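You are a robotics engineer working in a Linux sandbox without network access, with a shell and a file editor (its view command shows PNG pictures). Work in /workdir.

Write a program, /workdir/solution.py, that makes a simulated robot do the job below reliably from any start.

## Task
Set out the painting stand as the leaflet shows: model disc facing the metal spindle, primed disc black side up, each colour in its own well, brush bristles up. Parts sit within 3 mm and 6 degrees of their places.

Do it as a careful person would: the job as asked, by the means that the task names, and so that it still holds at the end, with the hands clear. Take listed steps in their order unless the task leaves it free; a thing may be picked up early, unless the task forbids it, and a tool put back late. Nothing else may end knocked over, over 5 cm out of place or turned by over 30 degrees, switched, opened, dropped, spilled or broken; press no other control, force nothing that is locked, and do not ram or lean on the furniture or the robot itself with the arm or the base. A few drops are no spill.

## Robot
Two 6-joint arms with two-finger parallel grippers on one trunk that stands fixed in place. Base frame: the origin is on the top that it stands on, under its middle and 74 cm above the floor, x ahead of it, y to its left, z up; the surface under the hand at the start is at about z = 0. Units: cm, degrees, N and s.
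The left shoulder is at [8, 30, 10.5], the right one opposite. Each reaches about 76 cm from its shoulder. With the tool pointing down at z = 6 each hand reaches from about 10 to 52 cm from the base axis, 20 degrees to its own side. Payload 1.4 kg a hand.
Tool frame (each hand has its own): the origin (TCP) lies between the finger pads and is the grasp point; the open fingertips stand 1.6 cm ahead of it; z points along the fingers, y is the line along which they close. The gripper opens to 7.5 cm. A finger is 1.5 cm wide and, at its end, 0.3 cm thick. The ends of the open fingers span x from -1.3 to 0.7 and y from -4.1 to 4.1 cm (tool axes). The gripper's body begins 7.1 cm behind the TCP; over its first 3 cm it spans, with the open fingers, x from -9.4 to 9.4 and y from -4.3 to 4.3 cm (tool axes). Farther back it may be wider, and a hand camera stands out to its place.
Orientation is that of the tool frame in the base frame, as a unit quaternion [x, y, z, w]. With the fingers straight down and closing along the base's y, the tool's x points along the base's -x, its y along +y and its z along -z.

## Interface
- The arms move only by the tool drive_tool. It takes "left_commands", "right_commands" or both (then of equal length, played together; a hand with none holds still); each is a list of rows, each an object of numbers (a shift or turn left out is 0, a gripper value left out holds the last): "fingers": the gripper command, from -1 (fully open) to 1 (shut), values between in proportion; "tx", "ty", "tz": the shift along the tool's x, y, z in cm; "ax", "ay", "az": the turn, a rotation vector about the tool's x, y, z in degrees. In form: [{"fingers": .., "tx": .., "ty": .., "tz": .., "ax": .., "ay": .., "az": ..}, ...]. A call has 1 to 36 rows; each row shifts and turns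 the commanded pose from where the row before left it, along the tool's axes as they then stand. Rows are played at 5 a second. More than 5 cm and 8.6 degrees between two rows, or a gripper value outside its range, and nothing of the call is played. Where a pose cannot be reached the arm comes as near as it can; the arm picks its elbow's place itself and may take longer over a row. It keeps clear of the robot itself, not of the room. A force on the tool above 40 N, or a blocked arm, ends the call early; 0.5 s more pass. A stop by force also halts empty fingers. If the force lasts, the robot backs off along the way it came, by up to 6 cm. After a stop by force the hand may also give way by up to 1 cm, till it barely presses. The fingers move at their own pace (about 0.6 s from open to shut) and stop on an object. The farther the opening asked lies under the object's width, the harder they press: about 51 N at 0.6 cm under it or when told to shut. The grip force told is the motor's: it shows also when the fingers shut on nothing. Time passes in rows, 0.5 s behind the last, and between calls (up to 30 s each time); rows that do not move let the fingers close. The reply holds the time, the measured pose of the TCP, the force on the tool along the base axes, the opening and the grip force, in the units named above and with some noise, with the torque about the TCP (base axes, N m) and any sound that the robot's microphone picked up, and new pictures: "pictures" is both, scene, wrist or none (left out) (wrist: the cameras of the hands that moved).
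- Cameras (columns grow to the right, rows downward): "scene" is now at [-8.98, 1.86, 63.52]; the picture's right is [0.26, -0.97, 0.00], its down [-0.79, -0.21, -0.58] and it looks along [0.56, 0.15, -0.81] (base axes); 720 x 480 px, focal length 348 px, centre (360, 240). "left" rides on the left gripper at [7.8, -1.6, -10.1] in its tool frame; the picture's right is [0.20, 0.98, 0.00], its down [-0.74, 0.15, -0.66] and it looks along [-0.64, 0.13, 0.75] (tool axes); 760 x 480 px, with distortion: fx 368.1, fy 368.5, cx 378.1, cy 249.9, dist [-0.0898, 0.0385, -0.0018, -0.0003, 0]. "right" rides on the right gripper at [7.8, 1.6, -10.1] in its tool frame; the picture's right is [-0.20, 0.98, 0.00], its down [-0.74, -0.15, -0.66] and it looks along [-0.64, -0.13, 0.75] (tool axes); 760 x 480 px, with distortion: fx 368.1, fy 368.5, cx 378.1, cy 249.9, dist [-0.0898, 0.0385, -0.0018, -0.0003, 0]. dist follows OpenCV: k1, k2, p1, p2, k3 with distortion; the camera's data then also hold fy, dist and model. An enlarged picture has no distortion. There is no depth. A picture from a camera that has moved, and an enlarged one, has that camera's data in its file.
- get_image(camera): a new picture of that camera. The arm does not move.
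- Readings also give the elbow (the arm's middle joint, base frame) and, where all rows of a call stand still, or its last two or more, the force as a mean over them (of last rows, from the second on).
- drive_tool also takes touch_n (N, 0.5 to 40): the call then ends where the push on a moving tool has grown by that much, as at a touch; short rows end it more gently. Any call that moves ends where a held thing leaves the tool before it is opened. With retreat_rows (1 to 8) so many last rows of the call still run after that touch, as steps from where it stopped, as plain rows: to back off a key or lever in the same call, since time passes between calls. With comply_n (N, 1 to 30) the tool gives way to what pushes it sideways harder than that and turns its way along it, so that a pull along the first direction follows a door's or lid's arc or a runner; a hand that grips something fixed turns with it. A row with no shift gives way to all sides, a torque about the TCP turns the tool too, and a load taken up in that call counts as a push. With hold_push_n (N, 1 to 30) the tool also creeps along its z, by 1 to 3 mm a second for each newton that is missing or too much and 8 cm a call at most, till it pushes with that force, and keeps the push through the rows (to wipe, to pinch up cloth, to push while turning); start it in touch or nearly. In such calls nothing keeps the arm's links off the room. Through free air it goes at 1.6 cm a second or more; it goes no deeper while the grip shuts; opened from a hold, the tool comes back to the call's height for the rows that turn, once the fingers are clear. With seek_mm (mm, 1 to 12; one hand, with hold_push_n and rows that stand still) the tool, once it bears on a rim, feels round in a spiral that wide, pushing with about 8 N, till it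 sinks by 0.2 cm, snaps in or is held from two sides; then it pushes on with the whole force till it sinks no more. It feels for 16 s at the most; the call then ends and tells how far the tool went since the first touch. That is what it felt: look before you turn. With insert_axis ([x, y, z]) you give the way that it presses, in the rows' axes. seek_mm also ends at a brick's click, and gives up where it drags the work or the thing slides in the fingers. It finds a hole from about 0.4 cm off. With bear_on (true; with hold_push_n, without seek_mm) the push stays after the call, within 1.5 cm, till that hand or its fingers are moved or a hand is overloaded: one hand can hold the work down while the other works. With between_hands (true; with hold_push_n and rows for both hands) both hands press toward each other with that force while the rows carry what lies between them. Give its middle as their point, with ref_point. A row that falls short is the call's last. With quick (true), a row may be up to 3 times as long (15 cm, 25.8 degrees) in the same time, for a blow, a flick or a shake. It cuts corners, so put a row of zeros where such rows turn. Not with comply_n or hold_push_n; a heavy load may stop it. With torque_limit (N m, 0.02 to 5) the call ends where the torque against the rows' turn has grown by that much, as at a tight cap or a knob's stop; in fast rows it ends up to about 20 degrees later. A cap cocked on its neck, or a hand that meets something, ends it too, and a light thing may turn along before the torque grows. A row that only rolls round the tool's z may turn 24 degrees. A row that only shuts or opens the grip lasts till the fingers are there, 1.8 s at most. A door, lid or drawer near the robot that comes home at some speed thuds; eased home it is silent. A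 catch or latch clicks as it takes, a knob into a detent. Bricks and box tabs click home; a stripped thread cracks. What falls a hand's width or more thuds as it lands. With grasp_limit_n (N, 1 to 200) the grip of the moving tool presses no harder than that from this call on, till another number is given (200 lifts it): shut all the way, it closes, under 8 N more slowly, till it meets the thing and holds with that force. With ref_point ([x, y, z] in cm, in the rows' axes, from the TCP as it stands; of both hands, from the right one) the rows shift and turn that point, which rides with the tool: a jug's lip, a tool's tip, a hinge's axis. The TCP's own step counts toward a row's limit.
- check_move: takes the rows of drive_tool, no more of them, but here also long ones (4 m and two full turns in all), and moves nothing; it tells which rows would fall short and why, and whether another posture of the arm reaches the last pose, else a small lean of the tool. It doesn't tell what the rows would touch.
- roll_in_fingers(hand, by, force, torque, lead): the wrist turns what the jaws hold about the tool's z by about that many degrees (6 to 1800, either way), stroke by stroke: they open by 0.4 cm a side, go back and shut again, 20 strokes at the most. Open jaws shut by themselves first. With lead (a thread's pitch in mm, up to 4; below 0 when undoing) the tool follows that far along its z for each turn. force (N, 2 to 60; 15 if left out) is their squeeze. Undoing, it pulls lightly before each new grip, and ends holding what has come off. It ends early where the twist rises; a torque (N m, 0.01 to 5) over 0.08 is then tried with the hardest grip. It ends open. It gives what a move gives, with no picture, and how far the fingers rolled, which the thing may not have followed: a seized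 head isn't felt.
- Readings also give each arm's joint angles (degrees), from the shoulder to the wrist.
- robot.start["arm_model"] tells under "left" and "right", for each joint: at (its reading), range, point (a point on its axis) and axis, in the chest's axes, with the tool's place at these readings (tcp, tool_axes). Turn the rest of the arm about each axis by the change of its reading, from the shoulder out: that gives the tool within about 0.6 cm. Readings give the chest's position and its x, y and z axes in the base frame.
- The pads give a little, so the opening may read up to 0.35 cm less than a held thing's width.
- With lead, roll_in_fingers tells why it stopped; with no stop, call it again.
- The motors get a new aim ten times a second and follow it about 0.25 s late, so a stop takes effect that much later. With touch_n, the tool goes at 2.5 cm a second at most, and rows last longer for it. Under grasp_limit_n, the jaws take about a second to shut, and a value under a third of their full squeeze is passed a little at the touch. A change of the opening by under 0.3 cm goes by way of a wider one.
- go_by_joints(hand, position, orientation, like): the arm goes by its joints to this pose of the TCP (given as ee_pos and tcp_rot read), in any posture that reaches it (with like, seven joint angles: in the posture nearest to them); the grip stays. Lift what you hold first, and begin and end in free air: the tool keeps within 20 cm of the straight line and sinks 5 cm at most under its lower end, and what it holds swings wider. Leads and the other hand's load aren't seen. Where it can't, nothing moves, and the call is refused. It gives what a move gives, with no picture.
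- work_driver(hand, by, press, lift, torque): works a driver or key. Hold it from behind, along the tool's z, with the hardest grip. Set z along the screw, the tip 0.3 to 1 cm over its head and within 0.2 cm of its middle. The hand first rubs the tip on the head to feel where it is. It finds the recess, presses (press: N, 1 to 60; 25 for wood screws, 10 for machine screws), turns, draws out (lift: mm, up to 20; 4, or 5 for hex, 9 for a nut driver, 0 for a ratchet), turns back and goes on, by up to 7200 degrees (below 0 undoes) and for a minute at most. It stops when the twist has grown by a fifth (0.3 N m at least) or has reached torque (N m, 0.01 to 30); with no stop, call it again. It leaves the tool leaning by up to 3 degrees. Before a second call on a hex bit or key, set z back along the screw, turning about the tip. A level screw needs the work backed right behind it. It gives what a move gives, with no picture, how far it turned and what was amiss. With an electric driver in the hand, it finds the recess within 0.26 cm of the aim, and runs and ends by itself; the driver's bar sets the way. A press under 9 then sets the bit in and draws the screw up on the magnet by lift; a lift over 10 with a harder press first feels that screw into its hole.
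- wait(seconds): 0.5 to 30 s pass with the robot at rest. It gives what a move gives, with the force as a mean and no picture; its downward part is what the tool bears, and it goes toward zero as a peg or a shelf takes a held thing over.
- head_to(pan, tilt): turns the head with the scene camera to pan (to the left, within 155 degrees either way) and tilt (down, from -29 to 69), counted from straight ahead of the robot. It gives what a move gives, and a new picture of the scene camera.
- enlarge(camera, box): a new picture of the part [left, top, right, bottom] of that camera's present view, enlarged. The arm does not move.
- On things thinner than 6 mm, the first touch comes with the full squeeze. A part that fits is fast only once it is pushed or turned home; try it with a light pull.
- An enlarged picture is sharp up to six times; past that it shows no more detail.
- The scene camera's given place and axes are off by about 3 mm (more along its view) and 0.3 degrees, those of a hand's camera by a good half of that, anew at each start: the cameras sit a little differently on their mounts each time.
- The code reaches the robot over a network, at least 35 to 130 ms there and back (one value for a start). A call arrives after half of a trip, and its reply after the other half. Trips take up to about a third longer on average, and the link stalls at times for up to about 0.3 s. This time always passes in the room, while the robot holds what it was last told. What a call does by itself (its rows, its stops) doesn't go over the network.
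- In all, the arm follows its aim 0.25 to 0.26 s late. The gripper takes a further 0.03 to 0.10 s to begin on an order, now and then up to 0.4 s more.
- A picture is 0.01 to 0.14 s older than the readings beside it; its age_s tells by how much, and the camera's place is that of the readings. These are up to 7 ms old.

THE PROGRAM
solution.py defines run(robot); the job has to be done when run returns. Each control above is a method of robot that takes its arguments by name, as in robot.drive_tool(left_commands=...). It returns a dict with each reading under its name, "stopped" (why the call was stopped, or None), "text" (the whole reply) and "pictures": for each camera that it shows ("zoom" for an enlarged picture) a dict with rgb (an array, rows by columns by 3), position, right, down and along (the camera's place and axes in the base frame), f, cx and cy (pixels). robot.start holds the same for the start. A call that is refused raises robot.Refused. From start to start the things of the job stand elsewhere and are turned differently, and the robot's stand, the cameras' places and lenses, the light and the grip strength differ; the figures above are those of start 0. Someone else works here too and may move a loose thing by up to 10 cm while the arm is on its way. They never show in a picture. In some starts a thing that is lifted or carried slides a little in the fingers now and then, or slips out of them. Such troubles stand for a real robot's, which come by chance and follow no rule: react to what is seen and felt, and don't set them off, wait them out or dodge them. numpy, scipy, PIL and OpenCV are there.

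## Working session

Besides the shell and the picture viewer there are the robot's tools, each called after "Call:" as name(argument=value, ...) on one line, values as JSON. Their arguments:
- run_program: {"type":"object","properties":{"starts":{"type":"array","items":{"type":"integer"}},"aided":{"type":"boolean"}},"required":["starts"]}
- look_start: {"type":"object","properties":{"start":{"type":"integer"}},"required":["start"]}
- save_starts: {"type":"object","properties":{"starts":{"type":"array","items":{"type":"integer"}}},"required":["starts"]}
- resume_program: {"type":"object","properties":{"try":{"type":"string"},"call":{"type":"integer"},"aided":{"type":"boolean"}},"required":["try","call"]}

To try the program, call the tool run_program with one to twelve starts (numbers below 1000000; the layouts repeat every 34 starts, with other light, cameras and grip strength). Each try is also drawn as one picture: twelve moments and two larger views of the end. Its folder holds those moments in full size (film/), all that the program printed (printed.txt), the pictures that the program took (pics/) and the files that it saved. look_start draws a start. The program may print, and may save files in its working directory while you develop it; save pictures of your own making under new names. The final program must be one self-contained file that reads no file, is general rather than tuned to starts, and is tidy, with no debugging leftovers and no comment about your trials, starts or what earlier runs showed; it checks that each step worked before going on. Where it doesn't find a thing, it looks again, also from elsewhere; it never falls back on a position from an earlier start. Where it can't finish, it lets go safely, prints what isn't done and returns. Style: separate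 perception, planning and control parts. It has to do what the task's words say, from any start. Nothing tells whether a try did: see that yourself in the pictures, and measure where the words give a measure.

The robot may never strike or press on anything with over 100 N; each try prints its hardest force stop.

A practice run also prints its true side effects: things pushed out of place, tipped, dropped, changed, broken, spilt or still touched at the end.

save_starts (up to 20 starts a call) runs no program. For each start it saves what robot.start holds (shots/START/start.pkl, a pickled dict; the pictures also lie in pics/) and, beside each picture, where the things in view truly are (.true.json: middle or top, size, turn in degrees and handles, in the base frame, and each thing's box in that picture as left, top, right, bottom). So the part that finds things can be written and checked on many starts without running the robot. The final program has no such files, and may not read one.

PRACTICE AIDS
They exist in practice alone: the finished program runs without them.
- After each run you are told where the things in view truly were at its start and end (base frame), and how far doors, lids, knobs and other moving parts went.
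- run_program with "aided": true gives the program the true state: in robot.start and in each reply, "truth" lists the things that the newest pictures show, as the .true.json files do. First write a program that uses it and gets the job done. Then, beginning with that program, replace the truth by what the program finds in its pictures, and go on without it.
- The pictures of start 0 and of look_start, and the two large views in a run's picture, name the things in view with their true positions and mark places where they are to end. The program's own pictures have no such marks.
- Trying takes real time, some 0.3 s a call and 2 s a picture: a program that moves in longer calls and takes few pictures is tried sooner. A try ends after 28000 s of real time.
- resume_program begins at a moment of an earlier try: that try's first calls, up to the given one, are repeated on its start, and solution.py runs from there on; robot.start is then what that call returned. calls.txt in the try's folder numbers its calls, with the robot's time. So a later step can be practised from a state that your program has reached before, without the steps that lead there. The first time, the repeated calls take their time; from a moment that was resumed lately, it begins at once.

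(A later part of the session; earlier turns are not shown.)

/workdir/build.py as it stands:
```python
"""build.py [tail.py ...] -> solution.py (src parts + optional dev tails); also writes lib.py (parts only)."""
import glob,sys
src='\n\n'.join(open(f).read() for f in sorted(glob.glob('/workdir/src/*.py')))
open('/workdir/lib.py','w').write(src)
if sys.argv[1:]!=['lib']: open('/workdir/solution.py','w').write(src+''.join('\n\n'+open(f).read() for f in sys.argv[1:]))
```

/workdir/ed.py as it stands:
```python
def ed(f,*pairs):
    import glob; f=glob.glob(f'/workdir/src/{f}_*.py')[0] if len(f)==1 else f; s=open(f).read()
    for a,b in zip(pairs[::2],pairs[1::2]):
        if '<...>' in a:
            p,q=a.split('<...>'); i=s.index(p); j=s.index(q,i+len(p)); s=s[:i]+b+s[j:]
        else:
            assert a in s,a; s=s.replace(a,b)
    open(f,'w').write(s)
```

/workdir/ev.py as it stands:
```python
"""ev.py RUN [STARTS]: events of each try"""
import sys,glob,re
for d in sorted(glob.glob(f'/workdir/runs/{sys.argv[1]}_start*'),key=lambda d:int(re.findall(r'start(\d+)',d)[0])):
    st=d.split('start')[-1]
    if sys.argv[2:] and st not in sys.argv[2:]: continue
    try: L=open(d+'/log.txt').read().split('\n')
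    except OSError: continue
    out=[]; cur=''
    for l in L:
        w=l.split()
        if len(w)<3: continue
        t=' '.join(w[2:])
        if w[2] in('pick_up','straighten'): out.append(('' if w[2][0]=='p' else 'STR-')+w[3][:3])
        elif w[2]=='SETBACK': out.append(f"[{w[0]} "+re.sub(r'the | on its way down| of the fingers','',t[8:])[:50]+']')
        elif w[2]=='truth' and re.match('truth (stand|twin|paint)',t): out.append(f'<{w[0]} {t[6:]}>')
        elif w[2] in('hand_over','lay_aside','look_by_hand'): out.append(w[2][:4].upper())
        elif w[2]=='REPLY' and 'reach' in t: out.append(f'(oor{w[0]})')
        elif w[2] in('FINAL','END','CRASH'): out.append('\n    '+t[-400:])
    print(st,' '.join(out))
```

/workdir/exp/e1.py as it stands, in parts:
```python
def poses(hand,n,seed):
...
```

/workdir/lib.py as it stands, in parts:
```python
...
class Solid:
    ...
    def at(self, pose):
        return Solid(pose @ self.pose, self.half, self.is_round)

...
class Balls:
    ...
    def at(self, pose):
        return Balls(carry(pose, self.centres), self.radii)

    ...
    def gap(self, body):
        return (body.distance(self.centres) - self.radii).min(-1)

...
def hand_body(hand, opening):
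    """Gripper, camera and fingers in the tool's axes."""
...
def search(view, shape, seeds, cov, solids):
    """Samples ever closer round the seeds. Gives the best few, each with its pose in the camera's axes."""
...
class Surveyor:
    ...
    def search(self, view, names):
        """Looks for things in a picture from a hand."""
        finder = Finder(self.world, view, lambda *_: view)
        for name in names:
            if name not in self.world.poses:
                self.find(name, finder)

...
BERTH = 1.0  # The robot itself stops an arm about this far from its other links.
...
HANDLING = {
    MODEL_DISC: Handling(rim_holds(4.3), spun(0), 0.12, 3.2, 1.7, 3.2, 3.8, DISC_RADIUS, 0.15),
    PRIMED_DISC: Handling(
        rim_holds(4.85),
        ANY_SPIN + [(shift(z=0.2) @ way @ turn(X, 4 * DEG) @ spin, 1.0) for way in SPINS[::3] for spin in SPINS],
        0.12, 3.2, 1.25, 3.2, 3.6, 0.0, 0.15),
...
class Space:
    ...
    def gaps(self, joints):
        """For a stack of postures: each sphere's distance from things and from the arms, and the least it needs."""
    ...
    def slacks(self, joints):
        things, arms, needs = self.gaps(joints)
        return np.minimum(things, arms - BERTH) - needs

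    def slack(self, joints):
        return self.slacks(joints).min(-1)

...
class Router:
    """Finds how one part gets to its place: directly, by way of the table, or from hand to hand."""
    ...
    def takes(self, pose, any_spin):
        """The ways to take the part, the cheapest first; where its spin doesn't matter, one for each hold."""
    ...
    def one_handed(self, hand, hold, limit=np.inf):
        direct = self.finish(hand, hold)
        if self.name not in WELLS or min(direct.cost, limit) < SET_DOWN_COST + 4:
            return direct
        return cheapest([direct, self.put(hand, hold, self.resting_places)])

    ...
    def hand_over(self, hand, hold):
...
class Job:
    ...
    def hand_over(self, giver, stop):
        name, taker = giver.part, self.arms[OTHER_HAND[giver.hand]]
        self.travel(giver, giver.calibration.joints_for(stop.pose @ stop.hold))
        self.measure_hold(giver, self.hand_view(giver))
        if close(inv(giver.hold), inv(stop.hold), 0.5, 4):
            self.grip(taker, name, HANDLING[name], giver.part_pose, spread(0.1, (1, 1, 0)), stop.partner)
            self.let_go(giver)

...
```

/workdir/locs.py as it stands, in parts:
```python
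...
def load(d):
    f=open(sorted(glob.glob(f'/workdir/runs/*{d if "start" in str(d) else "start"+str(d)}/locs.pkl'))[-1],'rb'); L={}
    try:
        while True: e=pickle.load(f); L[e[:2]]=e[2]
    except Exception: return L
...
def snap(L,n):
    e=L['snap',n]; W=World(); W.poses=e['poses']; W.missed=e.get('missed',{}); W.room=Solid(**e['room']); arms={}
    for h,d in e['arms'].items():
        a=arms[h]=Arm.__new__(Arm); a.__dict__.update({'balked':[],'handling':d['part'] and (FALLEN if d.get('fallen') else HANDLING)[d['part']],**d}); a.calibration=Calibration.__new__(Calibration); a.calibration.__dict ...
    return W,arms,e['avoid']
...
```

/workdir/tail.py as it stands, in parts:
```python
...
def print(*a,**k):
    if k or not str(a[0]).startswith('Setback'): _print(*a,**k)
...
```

```bash
cd /workdir
grep -v "loc[0-9]* disc\|carry_on\|put_down" runs/013_start81/log.txt | awk '$1>=94 && $1<=122' | cut -c1-150; grep "truth stand" -A1 runs/013_start{71,73,89}/log.txt | grep follow | cut -c1-150
```

```text
 94  194     glide -> [15.27 -1.27 16.01] err [-0.08 0.01 -0.03] 0.2 0.03
 96  197    glide -> [13.31 0.5 18.54] err [-0.16 0.06 0.01] 0.3 3.23
 97  202    follow -> left 2 [0 -35 104 21 0 0] lag [-0.11 -0.08 0.25] 3.23
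 98  208     follow -> right 2 [57 54 83 -48 -28 92] lag [-0.03 0.01 0.3] 0.05
 99  208    loc90 stand hand q 0.91 sh 0.20 obj 0.00 0.0 cam 0.10 0.2
 99  208    measure_hold 0.05
100  208    measure_hold -> slid [-0.08 -0. 0.01 -0.09 -0. -0.15] drift [0.05 0.01 0.03] TRUE-est [0.1 0.16 -0.07] tilt 0/0
101  211    glide -> [31.2 30.07 10.8] err [-0.01 0.06 0.19] 0.3 0.05 TRUE-est [0.14 0.09 -0.11] tilt 0/0
102  212    glide -> [31.2 30.07 10.15] err [0.02 0.05 0.06] 0.3 0.05 TRUE-est [0.09 0.1 -0.02] tilt 0/0
103  214    glide -> [31.2 30.07 8.75] err [0.07 0.02 0.82] 0.7 0.05 TRUE-est [0.04 0.13 -0.02] tilt 1/1
104  215    glide -> [31.2 30.07 11.75] err [0.03 0. -0.17] 0.2 0.05 TRUE-est [-0.02 0.15 -0.2] tilt 0/0
104  215    SETBACK the primed disc met something on its way down
105  215    loc103 stand hand q 0.89 sh 0.20 obj 0.00 0.0 cam 0.12 0.1
105  215    measure_hold 0.05
106  215    measure_hold -> slid [-0.01 -0. -0. -0.01 -0. -0.03] drift [-0.02 0.02 -0.02] TRUE-est [0.02 0.11 -0.09] tilt 0/0
107  218    glide -> [31.19 30.08 10.81] err [0.08 -0. 0.39] 0.4 0.05 TRUE-est [0.02 0.15 0.08] tilt 0/0
108  219    glide -> [31.19 30.08 10.16] err [-0.02 0.06 0.18] 0.2 0.05 TRUE-est [0.03 0.09 0.06] tilt 0/0
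109  220    glide -> [31.19 30.08 10.16] err [0.09 -0.02 0.11] 0.4 0.05 TRUE-est [-0.09 0.16 0.02] tilt 0/0
110  220    glide -> [31.19 30.08 10.16] err [-0.13 0.08 0.19] 0.3 0.05 TRUE-est [0.16 0.07 -0.07] tilt 0/0
111  221    glide -> [31.19 30.08 10.16] err [0.07 -0.01 -0.12] 0.3 0.05 TRUE-est [-0.05 0.16 -0.02] tilt 0/0
112  223    glide -> [31.19 30.08 8.76] err [-0.08 0.03 0.61] 0.7 0.05 TRUE-est [0.11 0.12 0.09] tilt 1/1
113  224    glide -> [31.19 30.08 11.76] err [0.06 0. -0.26] 0.2 0.05 TRUE-est [-0.04 0.15 -0.09] tilt 0/0
113  224    SETBACK the primed disc met something on its way down
114  224    loc116 stand hand q 0.90 sh 0.16 obj 0.00 0.0 cam 0.15 0.1
114  224    measure_hold 0.05
115  224    measure_hold -> slid [0.01 0.01 -0. 0.04 -0. -0.01] drift [-0.11 0.06 -0.01] TRUE-est [0.08 0.09 -0.08] tilt 0/0
116  227    glide -> [31.36 30.08 10.8] err [-0.02 0.01 0.32] 0.3 0.05 TRUE-est [-0.02 0.14 -0.04] tilt 0/0
117  228    glide -> [31.36 30.08 10.15] err [-0.06 0.06 -0.1] 0.3 0.05 TRUE-est [0.02 0.09 0.06] tilt 0/0
118  229    glide -> [31.36 30.08 10.15] err [0.08 -0.01 0.02] 0.1 0.05 TRUE-est [-0.02 0.16 0.04] tilt 0/0
119  230    glide -> [31.36 30.08 8.75] err [-0.11 0.03 0.72] 0.9 0.05 TRUE-est [0.06 0.02 0.08] tilt 1/1
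120  232    glide -> [31.19 30.08 11.75] err [-0.03 -0.03 -0.36] 0.2 0.05 TRUE-est [0.16 0.08 0.] tilt 0/0
120  232    SETBACK the primed disc met something on its way down
121  232    loc129 stand hand q 0.90 sh 0.20 obj 0.00 0.0 cam 0.06 0.1
121  232    measure_hold 0.05
122  232    measure_hold -> slid [0.02 -0. -0.03 0.11 -0. 0.1] drift [-0.03 0.03 -0.01] TRUE-est [0.09 0.13 -0.08] tilt 1/0
runs/013_start71/log.txt- 20   30    follow -> left 1 [-61 30 71 75 -1 89] lag [0.02 0.04 0.11] 7.5
runs/013_start73/log.txt- 25   43    follow -> left 2 [-3 23 82 81 7 107] lag [-0.03 -0.03 0.06] 7.51
```

```bash
cd /workdir && cat > ins.py <<'E'
"""ins.py RUN..: each insertion try: true offset at the mouth (from final seat) and result"""
import sys,glob,re,numpy as np
np.set_printoptions(precision=2,suppress=True)
v=lambda s:np.array(s.split(),float)
R={}
for d in [d for r in sys.argv[1:] for d in sorted(glob.glob(f'/workdir/runs/{r}_start*/log.txt'))]:
    cur=None; prev=None
    for l in open(d):
        w=l.split()
        if w[2]=='pick_up': cur=w[3]
        m=re.search(r'glide -> \[(.*?)\] err \[(.*?)\] (\S+) \S+ TRUE-est \[(.*?)\] tilt (\d+)/(\d+)',l)
        if m:
            g=[v(m[i]) for i in (1,2,4)]+[m[5],m[6]]
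            if prev and abs(prev[0][2]-g[0][2]-1.4)<.02:
                R.setdefault((cur,d.split('start')[1].split('/')[0]),[]).append((prev,g))
            prev=g
        else: prev=None
if __name__=='__main__':
  for (cur,st),T in R.items():
    if len(T)>2:
        print(st,cur)
        for p,g in T: print('   aim',(p[0]-T[0][0][0])[:2],'at',(p[0]-T[0][0][0]+p[1])[:2],'true',(p[0]-T[0][0][0]+p[1]+p[2])[:2],'-> at',(g[0]-T[0][1][0]+g[1])[:2],'true',(g[0]-T[0][1][0]+g[1]+g[2])[:2],'dz',g[1][2],g[2][2],'tilt',p[3],g[3])
E
python3 ins.py 013 | head -52
```

```text
69 primed
   aim [0. 0.] at [-0.07  0.03] true [-0.03  0.09] -> at [-0.04  0.06] true [-0.01  0.1 ] dz 0.64 0.01 tilt 0 2
   aim [0.02 0.02] at [-0.04  0.06] true [-0.01  0.11] -> at [-0.05  0.04] true [-0.01  0.11] dz 0.65 -0.05 tilt 1 1
   aim [0.19 0.  ] at [0.2  0.07] true [0.18 0.09] -> at [0.04 0.01] true [0.02 0.1 ] dz 0.53 -0.03 tilt 0 1
   aim [-0.14  0.03] at [-0.18  0.02] true [-0.09  0.02] -> at [-0.18  0.04] true [-0.12  0.02] dz -0.17 0.04 tilt 0 0
73 primed
   aim [0. 0.] at [ 0.22 -0.11] true [-0.02  0.12] -> at [0.   0.08] true [0.   0.13] dz 0.67 -0.1 tilt 0 2
   aim [-0.01  0.  ] at [-0.02  0.03] true [-0.02  0.13] -> at [-0.02  0.06] true [-0.01  0.13] dz 0.65 0.03 tilt 0 1
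   aim [0.17 0.01] at [0.14 0.08] true [0.09 0.24] -> at [0.13 0.16] true [0.11 0.25] dz 0.79 -0.01 tilt 0 1
   aim [-0.16  0.01] at [-0.18  0.05] true [-0.    0.04] -> at [-0.11  0.09] true [-0.    0.14] dz 0.2 -0.04 tilt 0 0
74 white
   aim [0. 0.] at [ 0.07 -0.01] true [0.04 0.12] -> at [0.03 0.07] true [0.05 0.22] dz 0.84 0.15 tilt 1 1
   aim [-0.01 -0.03] at [-0.   -0.02] true [0.03 0.09] -> at [-0.09  0.02] true [0.04 0.09] dz 0.74 0.15 tilt 1 1
   aim [ 0.16 -0.04] at [ 0.18 -0.03] true [0.14 0.08] -> at [-0.06  0.08] true [0.03 0.17] dz 0.81 0.18 tilt 1 2
   aim [-0.18 -0.04] at [-0.18  0.02] true [-0.06  0.09] -> at [-0.22 -0.02] true [-0.07  0.08] dz 0.67 0.12 tilt 1 1
   aim [-0.01  0.13] at [0.01 0.09] true [-0.06  0.18] -> at [-0.02  0.06] true [-0.07  0.18] dz 0.77 0.12 tilt 1 1
   aim [-0.01 -0.21] at [ 0.07 -0.02] true [-0.06  0.07] -> at [-0.01 -0.24] true [-0.16 -0.11] dz -0.04 0.13 tilt 1 1
75 red
   aim [0. 0.] at [-0.04  0.07] true [-0.11  0.  ] -> at [0.12 0.  ] true [-0.01  0.09] dz 0.67 0.11 tilt 1 1
   aim [0.01 0.  ] at [0.   0.03] true [-0.19  0.  ] -> at [0.11 0.06] true [-0.01  0.09] dz 0.62 0.16 tilt 1 1
   aim [0.18 0.  ] at [0.17 0.02] true [-0.  0.] -> at [0.18 0.04] true [0.11 0.  ] dz 0.03 0.15 tilt 1 1
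81 primed
   aim [0. 0.] at [0.02 0.05] true [0.11 0.15] -> at [0.07 0.02] true [0.11 0.15] dz 0.82 -0.02 tilt 0 1
   aim [-0.01  0.01] at [ 0.06 -0.  ] true [0.01 0.16] -> at [-0.09  0.04] true [0.02 0.16] dz 0.61 0.09 tilt 0 1
   aim [0.16 0.01] at [ 0.24 -0.  ] true [0.22 0.16] -> at [0.05 0.04] true [0.11 0.06] dz 0.72 0.08 tilt 0 1
   aim [-0.16  0.04] at [-0.29  0.08] true [-0.06  0.09] -> at [-0.12  0.06] true [-0.06  0.2 ] dz 0.58 0.11 tilt 1 1
   aim [0.01 0.21] at [-0.08  0.26] true [0.14 0.3 ] -> at [0.01 0.27] true [0.13 0.29] dz 0.87 0.02 tilt 0 1
   aim [ 0.03 -0.13] at [-0.03 -0.08] true [ 0.24 -0.11] -> at [-0.12 -0.02] true [ 0.16 -0.11] dz 0.64 0.12 tilt 0 1
   aim [0.29 0.19] at [0.32 0.13] true [0.37 0.2 ] -> at [0.23 0.27] true [0.47 0.29] dz 0.83 0.13 tilt 0 1
   aim [0.04 0.34] at [0.27 0.24] true [0.42 0.28] -> at [-0.07  0.39] true [0.37 0.39] dz 0.82 0.15 tilt 0 1
   aim [-0.22 -0.1 ] at [-0.2  -0.05] true [-0.14 -0.  ] -> at [-0.23  0.01] true [-0.04 -0.  ] dz 0.58 -0.0 tilt 1 1
   aim [ 0.05 -0.25] at [ 0.1  -0.34] true [ 0.18 -0.29] -> at [-0.03 -0.16] true [ 0.27 -0.2 ] dz 0.85 0.13 tilt 0 1
   aim [ 0.3  -0.11] at [ 0.3  -0.11] true [ 0.37 -0.01] -> at [0.22 0.04] true [ 0.37 -0.01] dz 0.99 -0.02 tilt 0 1
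   aim [0.03 0.04] at [-0.03  0.09] true [0.05 0.19] -> at [0.01 0.03] true [0.05 0.09] dz 0.53 0.05 tilt 0 1
   aim [0.04 0.05] at [0.11 0.01] true [0.05 0.2 ] -> at [0.06 0.04] true [0.06 0.2 ] dz 0.6 0.11 tilt 0 1
   aim [0.2  0.06] at [0.16 0.09] true [0.06 0.21] -> at [0.09 0.07] true [-0.03  0.21] dz 0.67 0.02 tilt 0 1
   aim [-0.13  0.06] at [-0.19  0.07] true [-0.03  0.11] -> at [-0.14  0.02] true [-0.03  0.12] dz 0.11 0.03 tilt 0 0
81 white
   aim [0. 0.] at [ 0.04 -0.02] true [0.06 0.07] -> at [-0.14  0.14] true [0.05 0.07] dz 0.79 0.09 tilt 0 1
   aim [ 0.   -0.01] at [ 0.03 -0.05] true [ 0.07 -0.03] -> at [-0.11  0.09] true [0.06 0.06] dz 0.79 -0.01 tilt 1 1
   aim [ 0.18 -0.01] at [0.2 0. ] true [0.18 0.07] -> at [0.06 0.04] true [0.07 0.06] dz 0.86 -0.07 tilt 1 1
   aim [-0.16 -0.01] at [-0.21  0.01] true [-0.02 -0.03] -> at [-0.17  0.05] true [-0.02 -0.03] dz 0.21 -0.03 tilt 1 1
88 primed
   aim [0. 0.] at [0.09 0.01] true [ 0.16 -0.01] -> at [-0.1 -0.1] true [ 0.1  -0.02] dz 0.5 -0.1 tilt 4 3
   aim [0.01 0.03] at [0.06 0.06] true [0.29 0.11] -> at [ 0.15 -0.05] true [0.39 0.02] dz 0.83 -0.05 tilt 4 3
   aim [0.17 0.03] at [0.22 0.03] true [0.36 0.02] -> at [0.39 0.01] true [ 0.35 -0.07] dz 0.78 -0.02 tilt 4 3
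   aim [-0.17  0.02] at [-0.07  0.07] true [-0.16  0.02] -> at [-0.17 -0.05] true [-0.05 -0.09] dz 0.39 -0.09 tilt 4 3
```

```bash
cd /workdir && python3 - <<'E'
from ed import ed
ed('f','''    def slacks(self, joints):<...>    def slack(self''','''    def slacks(self, joints):
        batches = (self.gaps(batch) for batch in np.array_split(joints, len(joints) // 100 + 1))
        return np.vstack([np.minimum(things, arms - BERTH) - needs for things, arms, needs in batches])

''')
E
python3 build.py lib; export OMP_NUM_THREADS=1; cat > a15.py <<'E'
from locs import *
import resource
def desc(h): return f"tilt {np.degrees(np.arctan2(-h[2,0],-h[2,2])):.0f} h {h[2,3]:.1f}"
for st,name in ((71,'red'),(100,'blue'),(81,'white'),(69,'yellow'),(84,'yellow'),(88,'yellow')):
    L=load(st); n=int([l for l in open(glob.glob(f'runs/013_start{st}/log.txt')[0]) if f'pick_up {name}' in l][-1].split()[0])
    if ('snap',n) not in L: print(st,'no snap'); continue
    W,arms,av=snap(L,n); R=Router(W,arms,name,HANDLING[name],av); print(st,name,W.poses[name][:3,2:].T.ravel()); t0=time.time()
    for s in R.takes(W.poses[name],True)[:9]:
        b=R.hand_over(s.hand,s.hold); o=R.one_handed(s.hand,s.hold)
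        print('  ',s.hand,desc(s.hold),f'take {s.cost:.1f} alone {o.cost:.1f} ho {b.cost:.1f}',b.hand and desc(b.partner)+' gap %.2f'%hand_body('left',5.7).at(b.partner).gap(hand_body('left',4).at(s.hold)))
    print(round(time.time()-t0),resource.getrusage(0).ru_maxrss//1000)
E
python3 a15.py; tail -qn2 runs/013_start{69,84,88}/log.txt | cut -c1-150
```

```text
71 red [  0.06   1.     0.01  35.22 -21.89   2.01]
   right tilt 105 h 0.8 take 3.5 alone inf ho inf None
   right tilt 105 h -1.2 take 3.5 alone inf ho 12.3 tilt 30 h 1.2 gap 0.46
   right tilt 90 h -1.1 take 3.6 alone inf ho inf None
3 177
100 blue [ -0.08  -1.    -0.    41.42 -61.88   2.03]
   right tilt 105 h -1.2 take 4.0 alone inf ho 12.2 tilt 30 h 1.2 gap 0.46
   right tilt 105 h 0.8 take 4.3 alone inf ho inf None
4 183
81 white [-0.01  1.    0.02 38.69  7.06  2.29]
   left tilt -60 h 1.1 take 3.5 alone inf ho inf None
   left tilt -75 h 1.0 take 3.5 alone inf ho inf None
   left tilt -60 h -0.9 take 3.8 alone inf ho inf None
   right tilt 105 h -1.2 take 3.9 alone inf ho 12.4 tilt 30 h 1.2 gap 0.46
   right tilt 105 h 0.8 take 4.6 alone inf ho inf None
   right tilt 90 h -1.1 take 5.1 alone inf ho inf None
   left tilt -75 h -1.0 take 5.6 alone inf ho 10.3 tilt 40 h 1.2 gap 1.28
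   left tilt 75 h -1.0 take 6.1 alone inf ho inf None
7 199
69 yellow [ -0.     0.     1.    41.85 -20.85   3.23]
   right tilt 0 h 1.2 take 1.1 alone 1.8 ho inf None
   right tilt -30 h 1.2 take 1.3 alone 2.1 ho inf None
   right tilt 10 h 1.2 take 1.4 alone 1.7 ho inf None
   right tilt -20 h 1.2 take 1.4 alone 2.3 ho inf None
   right tilt -10 h 1.2 take 1.5 alone 2.6 ho inf None
   right tilt 20 h 1.2 take 1.9 alone 1.8 ho inf None
   right tilt 30 h 1.2 take 2.1 alone 1.5 ho inf None
   right tilt 40 h 1.2 take 2.4 alone 1.5 ho inf None
   right tilt 50 h 1.2 take 2.9 alone 1.5 ho inf None
6 202
84 yellow [-0.01  0.    1.   23.98 -0.36  2.57]
   left tilt 0 h 1.2 take 0.7 alone 6.7 ho inf None
   left tilt 10 h 1.2 take 0.7 alone 7.7 ho inf None
   left tilt -10 h 1.2 take 0.7 alone 3.3 ho inf None
   right tilt -10 h 1.2 take 0.8 alone 7.7 ho inf None
   right tilt 0 h 1.2 take 0.8 alone 7.7 ho inf None
   right tilt 10 h 1.2 take 0.8 alone 7.7 ho inf None
   left tilt -20 h 1.2 take 0.9 alone 7.6 ho inf None
   right tilt -20 h 1.2 take 0.9 alone 7.7 ho inf None
   right tilt 20 h 1.2 take 1.0 alone 7.8 ho inf None
10 202
88 yellow [-0.   -0.    1.    1.24 -9.5   2.36]
   right tilt -20 h 1.2 take 2.1 alone 23.0 ho inf None
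   right tilt -10 h 1.2 take 2.1 alone 23.1 ho inf None
   right tilt 30 h 1.2 take 2.8 alone 23.4 ho inf None
   right tilt 40 h 1.2 take 3.3 alone 23.6 ho inf None
   left tilt 0 h 1.2 take 18.4 alone 24.6 ho inf None
6 203
292  515     loc257 jar head q 0.89 sh 0.79 obj 0.15 0.6 cam 0.06 0.0
292  515     loc258 jar hand q 0.86 sh 0.85 obj 0.15 0.2 cam 0.04 0.0
304  562     loc246 jar hand q 0.88 sh 0.84 obj 0.13 0.2 cam 0.03 0.0
304  562    measure_hold -> slid [0.05 -0.01 -0. 0.14 0.18 0.03] drift [0.09 -0.09 0.04] TRUE-est [0.04 0.04 -0.12] tilt 0/0
310  499  survey -> missing []
310  499  pick_up yellow ======== real 986
```

```bash
cd /workdir && ls && wc -l src/*.py
```

```text
a10.py
a11.py
a12.py
a13.py
a14.py
a15.py
a9.py
build.py
dev.py
e1.py
ed.py
ev.py
exp
exp_tail.py
ins.py
lib.py
locs.py
mont.py
pics
runs
shots
sm.py
solution.py
src
src_v1
src_v2
start0
t1.py
t2.py
t3.py
t4.py
t5.py
t6.py
t7.py
tab.py
tail.py
v
  184 src/a_geometry.py
  168 src/b_robot.py
  195 src/c_things.py
  187 src/d_fitting.py
  269 src/e_survey.py
  329 src/f_planning.py
  144 src/g_control.py
  362 src/h_job.py
 1838 total
```

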